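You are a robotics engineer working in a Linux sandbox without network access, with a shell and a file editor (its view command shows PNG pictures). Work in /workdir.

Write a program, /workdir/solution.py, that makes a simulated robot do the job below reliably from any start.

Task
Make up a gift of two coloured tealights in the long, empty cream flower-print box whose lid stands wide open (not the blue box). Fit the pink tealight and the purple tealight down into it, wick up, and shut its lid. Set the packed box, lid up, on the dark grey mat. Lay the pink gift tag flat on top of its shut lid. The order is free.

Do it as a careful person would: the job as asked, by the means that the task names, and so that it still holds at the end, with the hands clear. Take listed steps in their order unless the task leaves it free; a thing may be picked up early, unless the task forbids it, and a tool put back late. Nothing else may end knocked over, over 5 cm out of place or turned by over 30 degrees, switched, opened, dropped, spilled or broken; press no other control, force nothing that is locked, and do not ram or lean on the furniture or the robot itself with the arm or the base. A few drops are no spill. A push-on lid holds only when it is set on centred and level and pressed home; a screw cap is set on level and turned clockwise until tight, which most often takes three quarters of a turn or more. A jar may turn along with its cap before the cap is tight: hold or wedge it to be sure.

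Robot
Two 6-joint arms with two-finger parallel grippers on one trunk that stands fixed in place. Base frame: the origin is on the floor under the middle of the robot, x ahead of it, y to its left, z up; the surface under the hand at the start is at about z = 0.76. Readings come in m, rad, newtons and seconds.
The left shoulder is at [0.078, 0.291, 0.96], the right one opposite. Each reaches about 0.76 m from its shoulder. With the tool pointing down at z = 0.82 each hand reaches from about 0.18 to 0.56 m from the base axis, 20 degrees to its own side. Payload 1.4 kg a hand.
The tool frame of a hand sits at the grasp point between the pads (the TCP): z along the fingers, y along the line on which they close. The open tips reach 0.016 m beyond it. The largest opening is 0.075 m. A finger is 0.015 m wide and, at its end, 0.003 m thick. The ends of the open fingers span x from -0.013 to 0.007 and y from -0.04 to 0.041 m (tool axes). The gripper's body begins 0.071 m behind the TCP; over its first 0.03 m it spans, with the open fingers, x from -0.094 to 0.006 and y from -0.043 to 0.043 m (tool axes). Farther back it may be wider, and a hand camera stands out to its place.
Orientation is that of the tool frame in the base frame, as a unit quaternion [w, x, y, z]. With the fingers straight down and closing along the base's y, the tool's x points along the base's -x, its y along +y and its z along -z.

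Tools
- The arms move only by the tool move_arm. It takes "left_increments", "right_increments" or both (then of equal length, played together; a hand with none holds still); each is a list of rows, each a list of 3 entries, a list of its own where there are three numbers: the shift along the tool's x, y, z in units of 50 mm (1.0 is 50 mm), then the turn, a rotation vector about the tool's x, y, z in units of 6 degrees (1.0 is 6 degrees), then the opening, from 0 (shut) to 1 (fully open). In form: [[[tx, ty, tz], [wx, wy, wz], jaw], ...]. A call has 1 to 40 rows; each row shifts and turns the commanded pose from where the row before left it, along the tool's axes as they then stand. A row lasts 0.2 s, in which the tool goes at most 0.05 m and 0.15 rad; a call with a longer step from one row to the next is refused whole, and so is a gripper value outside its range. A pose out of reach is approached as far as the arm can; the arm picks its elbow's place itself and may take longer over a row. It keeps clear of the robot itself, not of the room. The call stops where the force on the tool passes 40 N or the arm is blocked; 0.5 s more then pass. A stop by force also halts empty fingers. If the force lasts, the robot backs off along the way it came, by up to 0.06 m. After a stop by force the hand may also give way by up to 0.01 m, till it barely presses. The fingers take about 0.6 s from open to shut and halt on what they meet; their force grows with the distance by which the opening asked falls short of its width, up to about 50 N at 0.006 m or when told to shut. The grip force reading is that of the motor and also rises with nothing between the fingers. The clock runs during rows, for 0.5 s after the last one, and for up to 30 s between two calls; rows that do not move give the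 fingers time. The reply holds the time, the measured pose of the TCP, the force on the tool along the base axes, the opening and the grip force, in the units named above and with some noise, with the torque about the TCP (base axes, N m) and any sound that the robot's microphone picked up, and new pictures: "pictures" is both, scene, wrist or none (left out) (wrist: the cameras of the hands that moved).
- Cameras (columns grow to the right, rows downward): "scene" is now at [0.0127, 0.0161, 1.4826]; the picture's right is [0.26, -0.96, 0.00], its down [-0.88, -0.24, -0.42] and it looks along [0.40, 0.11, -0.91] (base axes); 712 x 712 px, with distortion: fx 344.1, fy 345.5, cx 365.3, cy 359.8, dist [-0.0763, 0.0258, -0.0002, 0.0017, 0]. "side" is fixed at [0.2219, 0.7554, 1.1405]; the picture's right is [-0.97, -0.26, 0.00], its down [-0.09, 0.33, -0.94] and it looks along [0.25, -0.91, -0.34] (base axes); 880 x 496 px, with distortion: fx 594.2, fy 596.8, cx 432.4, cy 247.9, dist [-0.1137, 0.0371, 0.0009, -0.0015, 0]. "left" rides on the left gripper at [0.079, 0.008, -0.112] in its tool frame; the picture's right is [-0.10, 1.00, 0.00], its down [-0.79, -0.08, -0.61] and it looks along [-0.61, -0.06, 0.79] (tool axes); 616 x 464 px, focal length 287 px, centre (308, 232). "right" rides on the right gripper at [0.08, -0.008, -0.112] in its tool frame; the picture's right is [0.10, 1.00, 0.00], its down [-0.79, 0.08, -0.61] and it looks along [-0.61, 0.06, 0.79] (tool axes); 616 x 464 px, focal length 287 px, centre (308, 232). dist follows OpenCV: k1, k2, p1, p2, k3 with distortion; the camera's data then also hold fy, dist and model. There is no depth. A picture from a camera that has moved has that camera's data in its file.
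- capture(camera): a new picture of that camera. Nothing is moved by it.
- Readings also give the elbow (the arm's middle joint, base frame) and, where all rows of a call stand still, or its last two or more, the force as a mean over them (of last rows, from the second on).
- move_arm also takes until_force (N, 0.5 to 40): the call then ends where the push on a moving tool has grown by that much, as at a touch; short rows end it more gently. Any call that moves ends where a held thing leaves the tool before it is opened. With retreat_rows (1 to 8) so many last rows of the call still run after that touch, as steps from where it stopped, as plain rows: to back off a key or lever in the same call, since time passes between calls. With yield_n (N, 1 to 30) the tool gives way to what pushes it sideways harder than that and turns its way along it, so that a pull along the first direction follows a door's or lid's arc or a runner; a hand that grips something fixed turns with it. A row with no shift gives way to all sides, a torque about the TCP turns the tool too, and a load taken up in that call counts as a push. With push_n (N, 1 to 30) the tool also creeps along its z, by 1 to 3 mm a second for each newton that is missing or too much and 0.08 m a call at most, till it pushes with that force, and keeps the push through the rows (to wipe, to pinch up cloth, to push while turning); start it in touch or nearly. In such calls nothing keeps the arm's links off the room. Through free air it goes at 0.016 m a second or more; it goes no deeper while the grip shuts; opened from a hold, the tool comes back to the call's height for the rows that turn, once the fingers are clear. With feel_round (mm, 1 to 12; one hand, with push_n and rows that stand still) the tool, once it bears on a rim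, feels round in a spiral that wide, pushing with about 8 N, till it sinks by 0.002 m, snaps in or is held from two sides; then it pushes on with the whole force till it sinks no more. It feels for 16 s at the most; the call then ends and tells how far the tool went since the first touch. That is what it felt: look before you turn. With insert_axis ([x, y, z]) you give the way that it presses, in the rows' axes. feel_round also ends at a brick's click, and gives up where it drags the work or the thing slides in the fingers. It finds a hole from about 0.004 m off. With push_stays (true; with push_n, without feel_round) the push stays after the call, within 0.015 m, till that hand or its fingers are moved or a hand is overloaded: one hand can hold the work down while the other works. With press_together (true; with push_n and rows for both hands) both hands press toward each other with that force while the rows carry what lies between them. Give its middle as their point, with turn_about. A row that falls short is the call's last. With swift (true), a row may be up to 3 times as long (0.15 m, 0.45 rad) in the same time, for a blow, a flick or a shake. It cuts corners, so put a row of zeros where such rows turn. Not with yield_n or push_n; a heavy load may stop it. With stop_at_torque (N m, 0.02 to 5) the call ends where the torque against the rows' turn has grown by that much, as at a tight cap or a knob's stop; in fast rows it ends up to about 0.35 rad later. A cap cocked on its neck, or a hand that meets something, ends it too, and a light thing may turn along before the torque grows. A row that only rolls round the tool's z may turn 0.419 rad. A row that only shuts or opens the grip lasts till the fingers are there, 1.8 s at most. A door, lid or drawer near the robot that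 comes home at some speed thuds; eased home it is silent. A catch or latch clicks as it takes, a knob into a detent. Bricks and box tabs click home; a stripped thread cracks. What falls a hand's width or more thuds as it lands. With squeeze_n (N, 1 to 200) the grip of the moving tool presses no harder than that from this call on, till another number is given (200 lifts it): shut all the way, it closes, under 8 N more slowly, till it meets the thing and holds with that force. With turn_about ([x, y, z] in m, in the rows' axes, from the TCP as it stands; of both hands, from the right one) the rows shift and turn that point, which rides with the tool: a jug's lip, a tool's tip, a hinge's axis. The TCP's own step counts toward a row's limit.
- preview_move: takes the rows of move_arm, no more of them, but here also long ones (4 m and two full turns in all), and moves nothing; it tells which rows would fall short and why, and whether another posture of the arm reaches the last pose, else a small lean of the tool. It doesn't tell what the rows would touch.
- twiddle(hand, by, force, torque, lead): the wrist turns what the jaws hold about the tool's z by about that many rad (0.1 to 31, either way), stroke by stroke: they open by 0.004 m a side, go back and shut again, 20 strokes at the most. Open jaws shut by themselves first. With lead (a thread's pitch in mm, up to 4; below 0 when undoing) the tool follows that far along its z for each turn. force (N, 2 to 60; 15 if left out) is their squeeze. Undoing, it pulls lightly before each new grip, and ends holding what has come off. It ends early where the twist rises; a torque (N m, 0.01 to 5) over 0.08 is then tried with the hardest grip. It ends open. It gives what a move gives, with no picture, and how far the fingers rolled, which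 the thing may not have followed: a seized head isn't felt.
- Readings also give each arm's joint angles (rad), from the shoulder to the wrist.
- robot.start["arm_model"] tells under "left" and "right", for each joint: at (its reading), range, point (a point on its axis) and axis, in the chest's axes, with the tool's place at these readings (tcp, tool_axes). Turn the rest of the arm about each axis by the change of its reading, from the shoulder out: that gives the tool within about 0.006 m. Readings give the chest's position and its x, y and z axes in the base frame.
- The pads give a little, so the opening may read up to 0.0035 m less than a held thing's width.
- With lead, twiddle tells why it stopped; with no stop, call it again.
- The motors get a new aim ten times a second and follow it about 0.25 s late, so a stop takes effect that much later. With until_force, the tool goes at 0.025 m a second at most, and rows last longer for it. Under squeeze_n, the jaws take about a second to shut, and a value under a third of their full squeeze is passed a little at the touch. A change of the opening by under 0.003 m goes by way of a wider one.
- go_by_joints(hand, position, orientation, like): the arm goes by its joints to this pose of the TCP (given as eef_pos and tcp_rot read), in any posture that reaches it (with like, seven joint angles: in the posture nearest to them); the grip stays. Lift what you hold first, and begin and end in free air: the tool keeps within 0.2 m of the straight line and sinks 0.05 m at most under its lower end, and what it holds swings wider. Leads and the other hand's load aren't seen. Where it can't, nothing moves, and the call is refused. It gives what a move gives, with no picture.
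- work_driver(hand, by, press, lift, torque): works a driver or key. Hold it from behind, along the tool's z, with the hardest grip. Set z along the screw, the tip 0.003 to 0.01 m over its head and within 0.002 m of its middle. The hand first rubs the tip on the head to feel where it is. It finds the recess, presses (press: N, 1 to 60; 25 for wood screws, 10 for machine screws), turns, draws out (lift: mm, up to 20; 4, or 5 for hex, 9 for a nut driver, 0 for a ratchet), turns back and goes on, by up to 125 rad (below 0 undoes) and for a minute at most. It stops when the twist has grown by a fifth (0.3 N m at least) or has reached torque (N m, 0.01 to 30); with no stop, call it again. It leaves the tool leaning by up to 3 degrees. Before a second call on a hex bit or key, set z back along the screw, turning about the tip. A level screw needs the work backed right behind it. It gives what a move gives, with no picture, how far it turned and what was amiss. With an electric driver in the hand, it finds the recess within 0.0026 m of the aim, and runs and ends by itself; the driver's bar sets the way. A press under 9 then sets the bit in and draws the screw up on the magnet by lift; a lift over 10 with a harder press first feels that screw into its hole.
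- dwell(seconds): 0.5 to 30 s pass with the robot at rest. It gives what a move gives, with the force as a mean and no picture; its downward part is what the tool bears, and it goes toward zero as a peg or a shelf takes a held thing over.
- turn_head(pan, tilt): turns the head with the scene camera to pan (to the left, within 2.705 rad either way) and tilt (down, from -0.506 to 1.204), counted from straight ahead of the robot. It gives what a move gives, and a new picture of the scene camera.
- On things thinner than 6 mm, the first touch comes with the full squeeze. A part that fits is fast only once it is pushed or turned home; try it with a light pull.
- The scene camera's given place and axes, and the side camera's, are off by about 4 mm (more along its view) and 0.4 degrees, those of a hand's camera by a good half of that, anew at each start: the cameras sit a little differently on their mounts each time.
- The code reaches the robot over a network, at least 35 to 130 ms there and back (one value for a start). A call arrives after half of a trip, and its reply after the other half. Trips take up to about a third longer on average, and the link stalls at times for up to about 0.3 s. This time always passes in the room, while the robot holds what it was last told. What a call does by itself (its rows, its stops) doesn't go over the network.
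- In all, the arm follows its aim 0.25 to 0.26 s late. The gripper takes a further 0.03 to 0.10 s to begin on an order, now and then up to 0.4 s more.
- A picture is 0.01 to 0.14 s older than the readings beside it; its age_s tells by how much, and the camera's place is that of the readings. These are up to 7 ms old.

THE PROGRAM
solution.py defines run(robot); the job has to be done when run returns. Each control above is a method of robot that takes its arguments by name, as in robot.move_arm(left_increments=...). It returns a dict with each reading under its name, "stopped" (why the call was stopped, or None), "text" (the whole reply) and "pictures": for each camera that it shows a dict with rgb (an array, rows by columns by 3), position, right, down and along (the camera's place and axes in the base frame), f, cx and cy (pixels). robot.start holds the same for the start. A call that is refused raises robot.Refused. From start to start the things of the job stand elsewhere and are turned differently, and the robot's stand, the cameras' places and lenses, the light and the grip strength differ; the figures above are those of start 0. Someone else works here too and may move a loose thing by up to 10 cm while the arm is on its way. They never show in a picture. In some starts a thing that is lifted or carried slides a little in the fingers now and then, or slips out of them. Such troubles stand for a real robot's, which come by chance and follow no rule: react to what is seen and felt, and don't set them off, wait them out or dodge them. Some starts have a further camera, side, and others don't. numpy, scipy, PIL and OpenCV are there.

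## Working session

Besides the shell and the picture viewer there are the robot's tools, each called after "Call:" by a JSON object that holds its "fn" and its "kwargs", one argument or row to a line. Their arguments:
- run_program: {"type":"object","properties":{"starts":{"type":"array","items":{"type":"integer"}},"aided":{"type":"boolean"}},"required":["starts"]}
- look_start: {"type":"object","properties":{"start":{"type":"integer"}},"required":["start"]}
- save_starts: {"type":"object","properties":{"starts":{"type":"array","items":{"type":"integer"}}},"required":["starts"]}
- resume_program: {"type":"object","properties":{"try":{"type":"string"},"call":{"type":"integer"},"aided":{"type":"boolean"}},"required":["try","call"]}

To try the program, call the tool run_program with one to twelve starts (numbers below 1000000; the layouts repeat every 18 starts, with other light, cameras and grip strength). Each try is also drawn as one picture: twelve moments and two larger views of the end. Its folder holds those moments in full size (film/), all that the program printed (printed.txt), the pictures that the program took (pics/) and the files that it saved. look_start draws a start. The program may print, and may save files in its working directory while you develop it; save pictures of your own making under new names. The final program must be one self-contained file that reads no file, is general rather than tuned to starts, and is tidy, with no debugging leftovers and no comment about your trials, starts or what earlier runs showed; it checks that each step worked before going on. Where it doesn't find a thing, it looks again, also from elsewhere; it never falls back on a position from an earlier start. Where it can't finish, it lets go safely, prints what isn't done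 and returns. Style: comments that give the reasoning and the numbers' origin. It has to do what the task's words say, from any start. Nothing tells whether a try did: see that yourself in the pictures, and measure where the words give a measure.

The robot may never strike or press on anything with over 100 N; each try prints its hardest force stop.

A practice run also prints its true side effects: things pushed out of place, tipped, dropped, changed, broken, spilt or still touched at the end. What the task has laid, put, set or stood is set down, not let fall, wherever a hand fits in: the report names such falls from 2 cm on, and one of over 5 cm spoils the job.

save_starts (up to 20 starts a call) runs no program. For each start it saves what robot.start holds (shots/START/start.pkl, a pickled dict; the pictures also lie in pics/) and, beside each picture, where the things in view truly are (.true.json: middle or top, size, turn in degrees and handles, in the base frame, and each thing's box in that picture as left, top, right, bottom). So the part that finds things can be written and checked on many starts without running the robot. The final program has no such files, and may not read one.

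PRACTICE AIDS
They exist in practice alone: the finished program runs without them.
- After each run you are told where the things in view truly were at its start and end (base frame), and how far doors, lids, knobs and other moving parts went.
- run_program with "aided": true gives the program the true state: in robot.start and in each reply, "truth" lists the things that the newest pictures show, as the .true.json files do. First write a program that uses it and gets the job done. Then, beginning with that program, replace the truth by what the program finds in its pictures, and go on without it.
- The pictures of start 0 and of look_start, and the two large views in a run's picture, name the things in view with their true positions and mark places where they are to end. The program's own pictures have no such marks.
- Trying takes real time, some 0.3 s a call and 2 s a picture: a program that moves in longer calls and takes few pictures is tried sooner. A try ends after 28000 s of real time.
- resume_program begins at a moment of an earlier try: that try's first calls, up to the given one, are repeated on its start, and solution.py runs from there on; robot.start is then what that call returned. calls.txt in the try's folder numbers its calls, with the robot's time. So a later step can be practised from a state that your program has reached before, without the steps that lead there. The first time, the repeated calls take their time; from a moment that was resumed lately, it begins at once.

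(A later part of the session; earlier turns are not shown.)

Call:
{"fn": "run_program", "kwargs": {
  "starts": [321,322,323,324,325,326,327,328,329,330,331,332],
  "aided": true
}}

```text
start 321: the program ran to its end; ended at 325 s after 120 calls; force stops 0; side effects: none; picture: runs/049_start321/film.png
truly, at the start (base frame, m): tealight middle [0.537, -0.075, 0.772], turned 9.0 degrees; tealight middle [0.644, 0.338, 0.767], turned 102.0 degrees; flowered gift box lid middle [0.479, 0.058, 0.805], turned to 120.9 degrees (shut 0.0, open 135.0); flowered gift box middle [0.509, 0.052, 0.774], turned 77.0 degrees; piercing mat top [0.297, 0.127, 0.769], turned -79.0 degrees; chipboard tag middle [0.243, -0.029, 0.761], turned -109.0 degrees; piercing mat middle [0.297, 0.127, 0.764], turned -75.0 degrees; ribbon middle [0.6, 0.137, 0.771], its own corners [[0.57, 0.152, 0.776], [0.57, 0.152, 0.767], [0.581, 0.107, 0.767], [0.58, 0.107, 0.776]], 13% lying open; peach ribbon spool middle [0.602, 0.137, 0.771], turned -90.0 degrees; peach paper sheet middle [0.545, -0.4, 0.76], its own corners [[0.467, -0.298, 0.761], [0.475, -0.508, 0.76], [0.623, -0.502, 0.76], [0.615, -0.293, 0.76]], 100% lying open; chipboard tag middle [0.515, 0.4, 0.761], turned -82.0 degrees; powdered tag middle [0.505, -0.625, 0.761], turned -85.0 degrees; paper piercer middle [0.632, 0.034, 0.77], turned -64.0 degrees; grid pad middle [0.62, 0.002, 0.762], turned -90.0 degrees; chipboard tag middle [0.59, 0.41, 0.761], turned -96.0 degrees; bead pot lid middle [0.71, 0.257, 0.784], turned -90.0 degrees
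truly, at the end (base frame, m): tealight middle [0.264, 0.143, 0.777], turned 48.0 degrees; flowered gift box top [0.292, 0.127, 0.77], turned -30.0 degrees; tealight middle [0.322, 0.111, 0.777], turned 162.0 degrees; flowered gift box lid middle [0.291, 0.125, 0.788], turned to -0.0 degrees (shut 0.0, open 135.0); flowered gift box middle [0.292, 0.127, 0.778], turned -30.0 degrees; piercing mat top [0.297, 0.127, 0.769], turned -79.0 degrees; chipboard tag middle [0.295, 0.127, 0.79], turned 150.0 degrees; powdered tag middle [0.505, -0.625, 0.761], turned -85.0 degrees; chipboard tag middle [0.515, 0.4, 0.761], turned -82.0 degrees; score board middle [0.55, 0.604, 0.767], turned -90.0 degrees
truly, parts that move: flowered gift box lid turns from 0 (shut) to 135 (open) degrees: 120.9 at the start, -0 to 123.2 on the way, -0 at the end; green gift box lid turns from 0 (shut) to 135 (open) degrees: -0 at the start, -0 to -0 on the way, -0 at the end; punch lever turns from 0 (shut) to 20 (open) degrees: -0 at the start, -0 to -0 on the way, -0 at the end
The gift is made up.

start 322: the program ran to its end; ended at 337 s after 117 calls; force stops 0; side effects: none; picture: runs/049_start322/film.png
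truly, at the start (base frame, m): tealight middle [0.483, -0.127, 0.772], turned -174.0 degrees; flowered gift box top [0.46, 0.0, 0.766], turned 98.0 degrees; tealight middle [0.41, 0.292, 0.767], turned -87.0 degrees; flowered gift box lid middle [0.43, -0.004, 0.805], turned to 120.9 degrees (shut 0.0, open 135.0); flowered gift box middle [0.46, 0.0, 0.774], turned 98.0 degrees; piercing mat top [0.245, 0.147, 0.769], turned 178.0 degrees; chipboard tag middle [0.238, -0.247, 0.761], turned -113.0 degrees; piercing mat middle [0.245, 0.147, 0.764], turned -178.0 degrees; peach paper sheet middle [0.495, -0.45, 0.76], its own corners [[0.417, -0.348, 0.761], [0.425, -0.558, 0.76], [0.573, -0.552, 0.76], [0.565, -0.343, 0.76]], 100% lying open; ribbon middle [0.55, 0.087, 0.771], its own corners [[0.52, 0.102, 0.776], [0.52, 0.102, 0.767], [0.531, 0.057, 0.767], [0.53, 0.057, 0.776]], 13% lying open; peach ribbon spool middle [0.552, 0.087, 0.771], turned -90.0 degrees; chipboard tag middle [0.465, 0.35, 0.761], turned -82.0 degrees; powdered tag middle [0.455, -0.675, 0.761], turned -85.0 degrees; paper piercer middle [0.582, -0.016, 0.77], turned -64.0 degrees; grid pad middle [0.57, -0.048, 0.762], turned -90.0 degrees; chipboard tag middle [0.54, 0.36, 0.761], turned -96.0 degrees
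truly, at the end (base frame, m): tealight middle [0.286, 0.127, 0.777], turned -145.0 degrees; flowered gift box top [0.255, 0.145, 0.77], turned -30.0 degrees; tealight middle [0.231, 0.159, 0.777], turned 18.0 degrees; flowered gift box lid middle [0.254, 0.143, 0.788], turned to -0.0 degrees (shut 0.0, open 135.0); flowered gift box middle [0.255, 0.145, 0.778], turned -30.0 degrees; piercing mat top [0.245, 0.147, 0.769], turned 178.0 degrees; chipboard tag middle [0.254, 0.146, 0.79], turned 150.0 degrees; powdered tag middle [0.455, -0.675, 0.761], turned -85.0 degrees; score board middle [0.5, 0.554, 0.767], turned -90.0 degrees; peach paper sheet middle [0.495, -0.45, 0.76], its own corners [[0.417, -0.348, 0.761], [0.425, -0.558, 0.76], [0.573, -0.552, 0.76], [0.565, -0.343, 0.76]], 100% lying open; chipboard tag middle [0.465, 0.35, 0.761], turned -82.0 degrees
truly, parts that move: flowered gift box lid turns from 0 (shut) to 135 (open) degrees: 120.9 at the start, -0 to 135 on the way, -0 at the end; green gift box lid turns from 0 (shut) to 135 (open) degrees: -0 at the start, -0 to -0 on the way, -0 at the end
The gift is made up.

start 323: the program ran to its end; ended at 309 s after 116 calls; force stops 0; side effects: none; picture: runs/049_start323/film.png
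truly, at the start (base frame, m): tealight middle [0.497, -0.159, 0.772], turned -180.0 degrees; flowered gift box top [0.535, -0.045, 0.766], turned 99.0 degrees; tealight middle [0.582, 0.187, 0.767], turned -4.0 degrees; flowered gift box lid middle [0.505, -0.05, 0.805], turned to 120.2 degrees (shut 0.0, open 135.0); flowered gift box middle [0.535, -0.045, 0.774], turned 99.0 degrees; piercing mat top [0.327, -0.085, 0.769], turned -18.0 degrees; chipboard tag middle [0.356, -0.209, 0.761], turned 38.0 degrees; piercing mat middle [0.327, -0.085, 0.764], turned -14.0 degrees; ribbon middle [0.6, 0.037, 0.771], its own corners [[0.57, 0.052, 0.776], [0.57, 0.052, 0.767], [0.581, 0.007, 0.767], [0.58, 0.007, 0.776]], 13% lying open; peach ribbon spool middle [0.602, 0.037, 0.771], turned -90.0 degrees; chipboard tag middle [0.515, 0.3, 0.761], turned -82.0 degrees; peach paper sheet middle [0.545, -0.5, 0.76], its own corners [[0.467, -0.398, 0.761], [0.475, -0.608, 0.76], [0.622, -0.602, 0.76], [0.615, -0.393, 0.76]], 100% lying open; grid pad middle [0.62, -0.098, 0.762], turned -90.0 degrees; powdered tag middle [0.505, -0.725, 0.761], turned -85.0 degrees; paper piercer middle [0.632, -0.066, 0.77], turned -64.0 degrees; chipboard tag middle [0.59, 0.31, 0.761], turned -96.0 degrees
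truly, at the end (base frame, m): tealight middle [0.352, -0.066, 0.777], turned 104.0 degrees; flowered gift box top [0.33, -0.087, 0.77], turned -136.0 degrees; tealight middle [0.304, -0.112, 0.777], turned -32.0 degrees; flowered gift box lid middle [0.328, -0.085, 0.788], turned to -0.0 degrees (shut 0.0, open 135.0); flowered gift box middle [0.33, -0.087, 0.778], turned -136.0 degrees; piercing mat top [0.327, -0.085, 0.769], turned -18.0 degrees; chipboard tag middle [0.33, -0.085, 0.79], turned 45.0 degrees; score board middle [0.55, 0.504, 0.767], turned -90.0 degrees; powdered tag middle [0.505, -0.725, 0.761], turned -85.0 degrees; peach paper sheet middle [0.545, -0.5, 0.76], its own corners [[0.467, -0.398, 0.761], [0.475, -0.608, 0.76], [0.622, -0.602, 0.76], [0.615, -0.393, 0.76]], 100% lying open
truly, parts that move: flowered gift box lid turns from 0 (shut) to 135 (open) degrees: 120.2 at the start, -0 to 128.3 on the way, -0 at the end
The gift is made up.

start 324: the program ran to its end; ended at 329 s after 122 calls; force stops 0; side effects: none; picture: runs/049_start324/film.png
truly, at the start (base frame, m): tealight middle [0.5, -0.063, 0.772], turned -110.0 degrees; flowered gift box top [0.485, 0.055, 0.766], turned 99.0 degrees; tealight middle [0.516, 0.274, 0.767], turned -159.0 degrees; flowered gift box lid middle [0.455, 0.05, 0.805], turned to 120.2 degrees (shut 0.0, open 135.0); flowered gift box middle [0.485, 0.055, 0.774], turned 99.0 degrees; piercing mat top [0.312, 0.18, 0.769], turned 148.0 degrees; chipboard tag middle [0.333, -0.18, 0.761], turned 6.0 degrees; piercing mat middle [0.312, 0.18, 0.764], turned 152.0 degrees; ribbon middle [0.55, 0.137, 0.771], its own corners [[0.52, 0.152, 0.776], [0.52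, 0.152, 0.767], [0.531, 0.107, 0.767], [0.53, 0.107, 0.776]], 13% lying open; peach ribbon spool middle [0.552, 0.137, 0.771], turned -90.0 degrees; peach paper sheet middle [0.495, -0.4, 0.76], its own corners [[0.417, -0.298, 0.761], [0.425, -0.508, 0.76], [0.573, -0.502, 0.76], [0.565, -0.293, 0.76]], 100% lying open; chipboard tag middle [0.465, 0.4, 0.761], turned -82.0 degrees; powdered tag middle [0.455, -0.625, 0.761], turned -85.0 degrees; chipboard tag middle [0.54, 0.41, 0.761], turned -96.0 degrees; paper piercer middle [0.582, 0.034, 0.77], turned -64.0 degrees; grid pad middle [0.57, 0.002, 0.762], turned -90.0 degrees
truly, at the end (base frame, m): tealight middle [0.337, 0.181, 0.777], turned -51.0 degrees; flowered gift box top [0.311, 0.181, 0.77], turned 0.0 degrees; tealight middle [0.27, 0.183, 0.777], turned -54.0 degrees; flowered gift box lid middle [0.311, 0.179, 0.788], turned to -0.0 degrees (shut 0.0, open 135.0); flowered gift box middle [0.311, 0.181, 0.778], turned 0.0 degrees; piercing mat top [0.312, 0.18, 0.769], turned 148.0 degrees; chipboard tag middle [0.319, 0.18, 0.79], turned 180.0 degrees; powdered tag middle [0.455, -0.625, 0.761], turned -85.0 degrees; score board middle [0.5, 0.604, 0.767], turned -90.0 degrees; chipboard tag middle [0.465, 0.4, 0.761], turned -82.0 degrees; peach paper sheet middle [0.495, -0.4, 0.76], its own corners [[0.417, -0.298, 0.761], [0.425, -0.508, 0.76], [0.573, -0.502, 0.76], [0.565, -0.293, 0.76]], 100% lying open
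truly, parts that move: flowered gift box lid turns from 0 (shut) to 135 (open) degrees: 120.2 at the start, -0 to 133 on the way, -0 at the end; green gift box lid turns from 0 (shut) to 135 (open) degrees: -0 at the start, -0 to -0 on the way, -0 at the end
Looking afresh: the right arm stopped: it fell short
The gift is made up.

start 325: the program ran to its end; ended at 399 s after 161 calls; force stops 0; side effects: none; picture: runs/049_start325/film.png
truly, at the start (base frame, m): tealight middle [0.505, -0.08, 0.772], turned -81.0 degrees; flowered gift box top [0.508, 0.047, 0.766], turned 79.0 degrees; tealight middle [0.565, 0.287, 0.767], turned 112.0 degrees; flowered gift box lid middle [0.478, 0.053, 0.805], turned to 120.9 degrees (shut 0.0, open 135.0); flowered gift box middle [0.508, 0.047, 0.774], turned 79.0 degrees; piercing mat top [0.303, 0.227, 0.769], turned 166.0 degrees; chipboard tag middle [0.313, -0.185, 0.761], turned -28.0 degrees; piercing mat middle [0.303, 0.227, 0.764], turned 170.0 degrees; peach paper sheet middle [0.545, -0.4, 0.76], its own corners [[0.467, -0.298, 0.761], [0.475, -0.508, 0.76], [0.623, -0.502, 0.76], [0.615, -0.292, 0.76]], 100% lying open; chipboard tag middle [0.515, 0.4, 0.761], turned -82.0 degrees; ribbon middle [0.6, 0.137, 0.771], its own corners [[0.57, 0.152, 0.776], [0.57, 0.152, 0.767], [0.581, 0.107, 0.767], [0.58, 0.107, 0.776]], 13% lying open; peach ribbon spool middle [0.602, 0.137, 0.771], turned -90.0 degrees; powdered tag middle [0.505, -0.625, 0.761], turned -85.0 degrees; chipboard tag middle [0.59, 0.41, 0.761], turned -96.0 degrees; paper piercer middle [0.632, 0.034, 0.77], turned -64.0 degrees; grid pad middle [0.62, 0.002, 0.762], turned -90.0 degrees
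truly, at the end (base frame, m): tealight middle [0.332, 0.221, 0.777], turned -39.0 degrees; flowered gift box top [0.303, 0.229, 0.77], turned -17.0 degrees; tealight middle [0.267, 0.241, 0.777], turned -174.0 degrees; flowered gift box lid middle [0.302, 0.227, 0.788], turned to -0.0 degrees (shut 0.0, open 135.0); flowered gift box middle [0.303, 0.229, 0.778], turned -17.0 degrees; piercing mat top [0.303, 0.227, 0.769], turned 166.0 degrees; chipboard tag middle [0.305, 0.229, 0.79], turned -17.0 degrees; piercing mat middle [0.303, 0.227, 0.764], turned 170.0 degrees; powdered tag middle [0.505, -0.625, 0.761], turned -85.0 degrees
truly, parts that move: flowered gift box lid turns from 0 (shut) to 135 (open) degrees: 120.9 at the start, -0 to 135 on the way, -0 at the end
Looking afresh: the right arm stopped: stopped in row 8 (right hand): the held thing left the tool; the commanded pose is now the measured one
Looking afresh: the left arm stopped: stopped in row 22 (left hand): the held thing left the tool; the commanded pose is now the measured one
The gift is made up.

start 326: the program ran to its end; ended at 355 s after 130 calls; force stops 0; side effects: none; picture: runs/049_start326/film.png
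truly, at the start (base frame, m): tealight middle [0.531, -0.074, 0.772], turned 103.0 degrees; flowered gift box top [0.535, 0.055, 0.766], turned 99.0 degrees; tealight middle [0.477, 0.305, 0.767], turned 62.0 degrees; flowered gift box lid middle [0.505, 0.05, 0.805], turned to 120.2 degrees (shut 0.0, open 135.0); flowered gift box middle [0.535, 0.055, 0.774], turned 99.0 degrees; piercing mat top [0.269, 0.147, 0.769], turned 17.0 degrees; chipboard tag middle [0.258, -0.053, 0.761], turned -119.0 degrees; piercing mat middle [0.269, 0.147, 0.764], turned 21.0 degrees; chipboard tag middle [0.515, 0.4, 0.761], turned -82.0 degrees; ribbon middle [0.6, 0.137, 0.771], its own corners [[0.57, 0.152, 0.776], [0.57, 0.152, 0.767], [0.581, 0.107, 0.767], [0.58, 0.107, 0.776]], 13% lying open; peach ribbon spool middle [0.602, 0.137, 0.771], turned -90.0 degrees; chipboard tag middle [0.59, 0.41, 0.761], turned -96.0 degrees; peach paper sheet middle [0.545, -0.4, 0.76], its own corners [[0.467, -0.298, 0.761], [0.475, -0.508, 0.76], [0.623, -0.502, 0.76], [0.615, -0.292, 0.76]], 100% lying open; powdered tag middle [0.505, -0.625, 0.761], turned -85.0 degrees; bead pot lid middle [0.71, 0.258, 0.784], turned -90.0 degrees; paper piercer middle [0.632, 0.034, 0.77], turned -64.0 degrees
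truly, at the end (base frame, m): tealight middle [0.294, 0.121, 0.777], turned 122.0 degrees; flowered gift box top [0.269, 0.148, 0.77], turned -47.0 degrees; tealight middle [0.251, 0.169, 0.777], turned 105.0 degrees; flowered gift box lid middle [0.268, 0.147, 0.788], turned to -0.0 degrees (shut 0.0, open 135.0); flowered gift box middle [0.269, 0.148, 0.778], turned -47.0 degrees; piercing mat top [0.269, 0.147, 0.769], turned 17.0 degrees; chipboard tag middle [0.27, 0.148, 0.79], turned 134.0 degrees; powdered tag middle [0.505, -0.625, 0.761], turned -85.0 degrees
truly, parts that move: flowered gift box lid turns from 0 (shut) to 135 (open) degrees: 120.2 at the start, -0 to 124.1 on the way, -0 at the end; green gift box lid turns from 0 (shut) to 135 (open) degrees: -0 at the start, -0 to -0 on the way, -0 at the end
Looking afresh: the right arm stopped: stopped in row 15 (right hand): the held thing left the tool; the commanded pose is now the measured one
The gift is made up.

start 327: the program ran to its end; ended at 319 s after 115 calls; force stops 0; side effects: none; picture: runs/049_start327/film.png
truly, at the start (base frame, m): tealight middle [0.491, -0.064, 0.772], turned -26.0 degrees; flowered gift box top [0.485, 0.055, 0.766], turned 99.0 degrees; tealight middle [0.519, 0.277, 0.767], turned -45.0 degrees; flowered gift box lid middle [0.455, 0.05, 0.805], turned to 120.2 degrees (shut 0.0, open 135.0); flowered gift box middle [0.485, 0.055, 0.774], turned 99.0 degrees; piercing mat top [0.235, 0.105, 0.769], turned 104.0 degrees; chipboard tag middle [0.298, -0.228, 0.761], turned 66.0 degrees; piercing mat middle [0.235, 0.105, 0.764], turned 108.0 degrees; peach paper sheet middle [0.495, -0.4, 0.76], its own corners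 [[0.417, -0.298, 0.761], [0.425, -0.508, 0.76], [0.573, -0.502, 0.76], [0.565, -0.292, 0.76]], 100% lying open; ribbon middle [0.55, 0.137, 0.771], its own corners [[0.52, 0.152, 0.776], [0.52, 0.152, 0.767], [0.531, 0.107, 0.767], [0.53, 0.107, 0.776]], 13% lying open; peach ribbon spool middle [0.552, 0.137, 0.771], turned -90.0 degrees; powdered tag middle [0.455, -0.625, 0.761], turned -85.0 degrees; grid pad middle [0.57, 0.002, 0.762], turned -90.0 degrees; paper piercer middle [0.582, 0.034, 0.77], turned -64.0 degrees; chipboard tag middle [0.465, 0.4, 0.761], turned -82.0 degrees; bone folder middle [0.529, -0.106, 0.768], turned -148.0 degrees
truly, at the end (base frame, m): tealight middle [0.223, 0.12, 0.777], turned 5.0 degrees; flowered gift box top [0.254, 0.104, 0.77], turned -29.0 degrees; tealight middle [0.283, 0.088, 0.777], turned 16.0 degrees; flowered gift box lid middle [0.253, 0.102, 0.788], turned to -0.0 degrees (shut 0.0, open 135.0); flowered gift box middle [0.254, 0.104, 0.778], turned -29.0 degrees; piercing mat top [0.235, 0.105, 0.769], turned 104.0 degrees; chipboard tag middle [0.254, 0.105, 0.79], turned -29.0 degrees; powdered tag middle [0.455, -0.625, 0.761], turned -85.0 degrees; chipboard tag middle [0.465, 0.4, 0.761], turned -82.0 degrees; score board middle [0.5, 0.604, 0.767], turned -90.0 degrees; peach paper sheet middle [0.495, -0.4, 0.76], its own corners [[0.417, -0.298, 0.761], [0.425, -0.508, 0.76], [0.573, -0.502, 0.76], [0.565, -0.292, 0.76]], 100% lying open
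truly, parts that move: flowered gift box lid turns from 0 (shut) to 135 (open) degrees: 120.2 at the start, -0 to 134.7 on the way, -0 at the end; green gift box lid turns from 0 (shut) to 135 (open) degrees: -0 at the start, -0 to -0 on the way, -0 at the end
The gift is made up.

start 328: the program ran to its end; ended at 341 s after 120 calls; force stops 0; side effects: none; picture: runs/049_start328/film.png
truly, at the start (base frame, m): tealight middle [0.469, -0.071, 0.772], turned -54.0 degrees; tealight middle [0.549, 0.249, 0.767], turned -168.0 degrees; flowered gift box lid middle [0.455, 0.05, 0.805], turned to 120.2 degrees (shut 0.0, open 135.0); flowered gift box middle [0.485, 0.055, 0.774], turned 99.0 degrees; piercing mat top [0.31, 0.044, 0.769], turned 76.0 degrees; chipboard tag middle [0.246, -0.11, 0.761], turned 150.0 degrees; piercing mat middle [0.31, 0.044, 0.764], turned 80.0 degrees; bone folder middle [0.529, -0.107, 0.768], turned -148.0 degrees; ball stylus middle [0.559, -0.132, 0.77], turned -164.0 degrees; ribbon middle [0.55, 0.137, 0.771], its own corners [[0.52, 0.152, 0.776], [0.52, 0.152, 0.767], [0.531, 0.107, 0.767], [0.53, 0.107, 0.776]], 13% lying open; peach ribbon spool middle [0.552, 0.137, 0.771], turned -90.0 degrees; chipboard tag middle [0.465, 0.4, 0.761], turned -82.0 degrees; grid pad middle [0.57, 0.002, 0.762], turned -90.0 degrees; tape runner middle [0.635, -0.178, 0.773], turned 6.0 degrees; paper piercer middle [0.582, 0.034, 0.77], turned -64.0 degrees; chipboard tag middle [0.54, 0.41, 0.761], turned -96.0 degrees
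truly, at the end (base frame, m): tealight middle [0.278, 0.057, 0.777], turned -40.0 degrees; flowered gift box top [0.307, 0.041, 0.77], turned -29.0 degrees; tealight middle [0.336, 0.025, 0.777], turned 73.0 degrees; flowered gift box lid middle [0.306, 0.039, 0.788], turned to -0.0 degrees (shut 0.0, open 135.0); flowered gift box middle [0.307, 0.041, 0.778], turned -29.0 degrees; piercing mat top [0.31, 0.044, 0.769], turned 76.0 degrees; chipboard tag middle [0.301, 0.045, 0.79], turned 151.0 degrees; powdered tag middle [0.455, -0.625, 0.761], turned -85.0 degrees; score board middle [0.5, 0.604, 0.767], turned -90.0 degrees; chipboard tag middle [0.465, 0.4, 0.761], turned -82.0 degrees; peach paper sheet middle [0.495, -0.4, 0.76], its own corners [[0.417, -0.298, 0.761], [0.425, -0.508, 0.76], [0.573, -0.502, 0.76], [0.565, -0.293, 0.76]], 100% lying open; heat tile middle [0.5, -0.76, 0.763], turned -90.0 degrees
truly, parts that move: flowered gift box lid turns from 0 (shut) to 135 (open) degrees: 120.2 at the start, -0 to 131.9 on the way, -0 at the end
The gift is made up.

start 329: the program ran to its end; ended at 316 s after 116 calls; force stops 0; side effects: none; picture: runs/049_start329/film.png
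truly, at the start (base frame, m): tealight middle [0.505, -0.063, 0.772], turned -91.0 degrees; flowered gift box top [0.535, 0.055, 0.766], turned 99.0 degrees; tealight middle [0.564, 0.304, 0.767], turned 171.0 degrees; flowered gift box lid middle [0.505, 0.05, 0.805], turned to 120.2 degrees (shut 0.0, open 135.0); flowered gift box middle [0.535, 0.055, 0.774], turned 99.0 degrees; piercing mat top [0.288, 0.065, 0.769], turned 13.0 degrees; chipboard tag middle [0.259, -0.065, 0.761], turned 104.0 degrees; piercing mat middle [0.288, 0.065, 0.764], turned 17.0 degrees; peach paper sheet middle [0.545, -0.4, 0.76], its own corners [[0.467, -0.298, 0.761], [0.475, -0.508, 0.76], [0.623, -0.502, 0.76], [0.615, -0.292, 0.76]], 100% lying open; powdered tag middle [0.505, -0.625, 0.761], turned -85.0 degrees; ribbon middle [0.6, 0.137, 0.771], its own corners [[0.57, 0.152, 0.776], [0.57, 0.152, 0.767], [0.581, 0.107, 0.767], [0.58, 0.107, 0.776]], 13% lying open; peach ribbon spool middle [0.602, 0.137, 0.771], turned -90.0 degrees; chipboard tag middle [0.515, 0.4, 0.761], turned -82.0 degrees; grid pad middle [0.62, 0.002, 0.762], turned -90.0 degrees; paper piercer middle [0.632, 0.034, 0.77], turned -64.0 degrees; rubber stamp middle [0.68, -0.44, 0.773], turned -80.0 degrees
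truly, at the end (base frame, m): tealight middle [0.264, 0.088, 0.777], turned -68.0 degrees; flowered gift box top [0.288, 0.063, 0.77], turned -45.0 degrees; tealight middle [0.313, 0.04, 0.777], turned -144.0 degrees; flowered gift box lid middle [0.287, 0.062, 0.788], turned to -0.0 degrees (shut 0.0, open 135.0); flowered gift box middle [0.288, 0.063, 0.778], turned -45.0 degrees; piercing mat top [0.288, 0.065, 0.769], turned 13.0 degrees; chipboard tag middle [0.283, 0.071, 0.79], turned 135.0 degrees; powdered tag middle [0.505, -0.625, 0.761], turned -85.0 degrees
truly, parts that move: flowered gift box lid turns from 0 (shut) to 135 (open) degrees: 120.2 at the start, -0 to 132.1 on the way, -0 at the end
The gift is made up.

start 330: the program ran to its end; ended at 320 s after 119 calls; force stops 0; side effects: none; picture: runs/049_start330/film.png
truly, at the start (base frame, m): tealight middle [0.536, -0.114, 0.772], turned 169.0 degrees; flowered gift box top [0.535, 0.005, 0.766], turned 99.0 degrees; tealight middle [0.485, 0.218, 0.767], turned 173.0 degrees; flowered gift box lid middle [0.505, 0.0, 0.805], turned to 120.2 degrees (shut 0.0, open 135.0); flowered gift box middle [0.535, 0.005, 0.774], turned 99.0 degrees; piercing mat top [0.29, 0.095, 0.769], turned -166.0 degrees; chipboard tag middle [0.308, -0.238, 0.761], turned 10.0 degrees; piercing mat middle [0.29, 0.095, 0.764], turned -162.0 degrees; peach paper sheet middle [0.545, -0.45, 0.76], its own corners [[0.467, -0.348, 0.761], [0.475, -0.558, 0.76], [0.623, -0.552, 0.76], [0.615, -0.343, 0.76]], 100% lying open; ribbon middle [0.6, 0.087, 0.771], its own corners [[0.57, 0.102, 0.776], [0.57, 0.102, 0.767], [0.581, 0.057, 0.767], [0.58, 0.057, 0.776]], 13%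 lying open; peach ribbon spool middle [0.602, 0.087, 0.771], turned -90.0 degrees; chipboard tag middle [0.515, 0.35, 0.761], turned -82.0 degrees; powdered tag middle [0.505, -0.675, 0.761], turned -85.0 degrees; grid pad middle [0.62, -0.048, 0.762], turned -90.0 degrees; paper piercer middle [0.632, -0.016, 0.77], turned -64.0 degrees; chipboard tag middle [0.59, 0.36, 0.761], turned -96.0 degrees
truly, at the end (base frame, m): tealight middle [0.266, 0.12, 0.777], turned -178.0 degrees; flowered gift box top [0.29, 0.094, 0.77], turned -46.0 degrees; tealight middle [0.312, 0.071, 0.777], turned -128.0 degrees; flowered gift box lid middle [0.288, 0.093, 0.788], turned to -0.0 degrees (shut 0.0, open 135.0); flowered gift box middle [0.29, 0.094, 0.778], turned -46.0 degrees; piercing mat top [0.29, 0.095, 0.769], turned -166.0 degrees; chipboard tag middle [0.29, 0.092, 0.79], turned -46.0 degrees; powdered tag middle [0.505, -0.675, 0.761], turned -85.0 degrees; score board middle [0.55, 0.554, 0.767], turned -90.0 degrees
truly, parts that move: flowered gift box lid turns from 0 (shut) to 135 (open) degrees: 120.2 at the start, -0 to 131.8 on the way, -0 at the end; green gift box lid turns from 0 (shut) to 135 (open) degrees: -0 at the start, -0 to -0 on the way, -0 at the end
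The gift is made up.

start 331: the program ran to its end; ended at 321 s after 119 calls; force stops 0; side effects: none; picture: runs/049_start331/film.png
truly, at the start (base frame, m): tealight middle [0.505, -0.065, 0.772], turned 175.0 degrees; flowered gift box top [0.485, 0.055, 0.766], turned 99.0 degrees; tealight middle [0.5, 0.253, 0.767], turned 160.0 degrees; flowered gift box lid middle [0.455, 0.05, 0.805], turned to 120.2 degrees (shut 0.0, open 135.0); flowered gift box middle [0.485, 0.055, 0.774], turned 99.0 degrees; piercing mat top [0.299, 0.052, 0.769], turned -159.0 degrees; chipboard tag middle [0.249, -0.162, 0.761], turned 99.0 degrees; piercing mat middle [0.299, 0.052, 0.764], turned -155.0 degrees; peach paper sheet middle [0.495, -0.4, 0.76], its own corners [[0.417, -0.298, 0.761], [0.425, -0.508, 0.76], [0.573, -0.502, 0.76], [0.565, -0.293, 0.76]], 100% lying open; powdered tag middle [0.455, -0.625, 0.761], turned -85.0 degrees; ribbon middle [0.55, 0.137, 0.771], its own corners [[0.52, 0.152, 0.776], [0.52, 0.152, 0.767], [0.531, 0.107, 0.767], [0.53, 0.107, 0.776]], 13% lying open; peach ribbon spool middle [0.552, 0.137, 0.771], turned -90.0 degrees; chipboard tag middle [0.465, 0.4, 0.761], turned -82.0 degrees; rubber stamp middle [0.63, -0.44, 0.773], turned -80.0 degrees; glue stick middle [0.64, -0.53, 0.808], turned -90.0 degrees; paper piercer middle [0.582, 0.034, 0.77], turned -64.0 degrees
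truly, at the end (base frame, m): tealight middle [0.274, 0.077, 0.777], turned -170.0 degrees; flowered gift box top [0.297, 0.054, 0.77], turned -45.0 degrees; tealight middle [0.319, 0.031, 0.777], turned -144.0 degrees; flowered gift box lid middle [0.296, 0.052, 0.788], turned to -0.0 degrees (shut 0.0, open 135.0); flowered gift box middle [0.297, 0.054, 0.778], turned -45.0 degrees; piercing mat top [0.299, 0.052, 0.769], turned -159.0 degrees; chipboard tag middle [0.298, 0.054, 0.79], turned 135.0 degrees; powdered tag middle [0.455, -0.625, 0.761], turned -85.0 degrees; score board middle [0.5, 0.604, 0.767], turned -90.0 degrees; chipboard tag middle [0.465, 0.4, 0.761], turned -82.0 degrees; peach paper sheet middle [0.495, -0.4, 0.76], its own corners [[0.417, -0.298, 0.761], [0.425, -0.508, 0.76], [0.573, -0.502, 0.76], [0.565, -0.293, 0.76]], 100% lying open
truly, parts that move: flowered gift box lid turns from 0 (shut) to 135 (open) degrees: 120.2 at the start, -0 to 130.1 on the way, -0 at the end
The gift is made up.

start 332: the program ran to its end; ended at 370 s after 142 calls; force stops 0; side effects: none; picture: runs/049_start332/film.png
truly, at the start (base frame, m): tealight middle [0.449, 0.194, 0.772], turned -36.0 degrees; flowered gift box top [0.375, 0.311, 0.766], turned 144.0 degrees; tealight middle [0.249, 0.53, 0.767], turned 150.0 degrees; flowered gift box lid middle [0.357, 0.287, 0.805], turned to 120.2 degrees (shut 0.0, open 135.0); flowered gift box middle [0.375, 0.311, 0.774], turned 144.0 degrees; piercing mat top [0.201, 0.124, 0.769], turned 57.0 degrees; chipboard tag middle [0.302, -0.046, 0.761], turned -17.0 degrees; peach ribbon spool middle [0.364, 0.417, 0.771], turned -45.0 degrees; ribbon middle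 [0.363, 0.415, 0.771], its own corners [[0.331, 0.404, 0.776], [0.331, 0.404, 0.767], [0.37, 0.38, 0.767], [0.37, 0.38, 0.776]], 13% lying open; bead pot lid middle [0.355, 0.578, 0.784], turned -45.0 degrees; bead pot middle [0.357, 0.58, 0.773], turned -45.0 degrees; piercing mat middle [0.201, 0.124, 0.764], turned 61.0 degrees; paper piercer middle [0.458, 0.365, 0.77], turned -19.0 degrees; chipboard tag middle [0.163, 0.601, 0.761], turned -51.0 degrees; chipboard tag middle [0.117, 0.541, 0.761], turned -37.0 degrees; grid pad middle [0.472, 0.334, 0.762], turned -45.0 degrees
truly, at the end (base frame, m): tealight middle [0.225, 0.1, 0.777], turned -177.0 degrees; flowered gift box top [0.218, 0.128, 0.77], turned 106.0 degrees; tealight middle [0.205, 0.168, 0.777], turned -79.0 degrees; flowered gift box lid middle [0.22, 0.129, 0.788], turned to -0.0 degrees (shut 0.0, open 135.0); flowered gift box middle [0.218, 0.128, 0.778], turned 106.0 degrees; piercing mat top [0.201, 0.124, 0.769], turned 57.0 degrees; chipboard tag middle [0.217, 0.127, 0.79], turned -74.0 degrees; chipboard tag middle [0.117, 0.541, 0.761], turned -37.0 degrees; chipboard tag middle [0.163, 0.601, 0.761], turned -51.0 degrees; bead pot lid middle [0.355, 0.578, 0.784], turned -45.0 degrees; bead pot middle [0.357, 0.58, 0.773], turned -45.0 degrees; chipboard tag middle [0.148, 0.757, 0.761], turned -49.0 degrees; score board middle [-0.003, 0.71, 0.767], turned -45.0 degrees; peach ribbon spool middle [0.364, 0.417, 0.771], turned -45.0 degrees; ribbon middle [0.363, 0.415, 0.771], its own corners [[0.331, 0.404, 0.776], [0.331, 0.404, 0.767], [0.37, 0.38, 0.767], [0.37, 0.38, 0.776]], 13% lying open; punch lever middle [0.388, 0.791, 0.834], turned to -0.0 degrees (shut 0.0,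 open 20.0)
truly, parts that move: flowered gift box lid turns from 0 (shut) to 135 (open) degrees: 120.2 at the start, -0 to 132.8 on the way, -0 at the end; punch lever turns from 0 (shut) to 20 (open) degrees: -0 at the start, -0 to -0 on the way, -0 at the end
Looking afresh: the pink is not where it was
The gift is made up.
```

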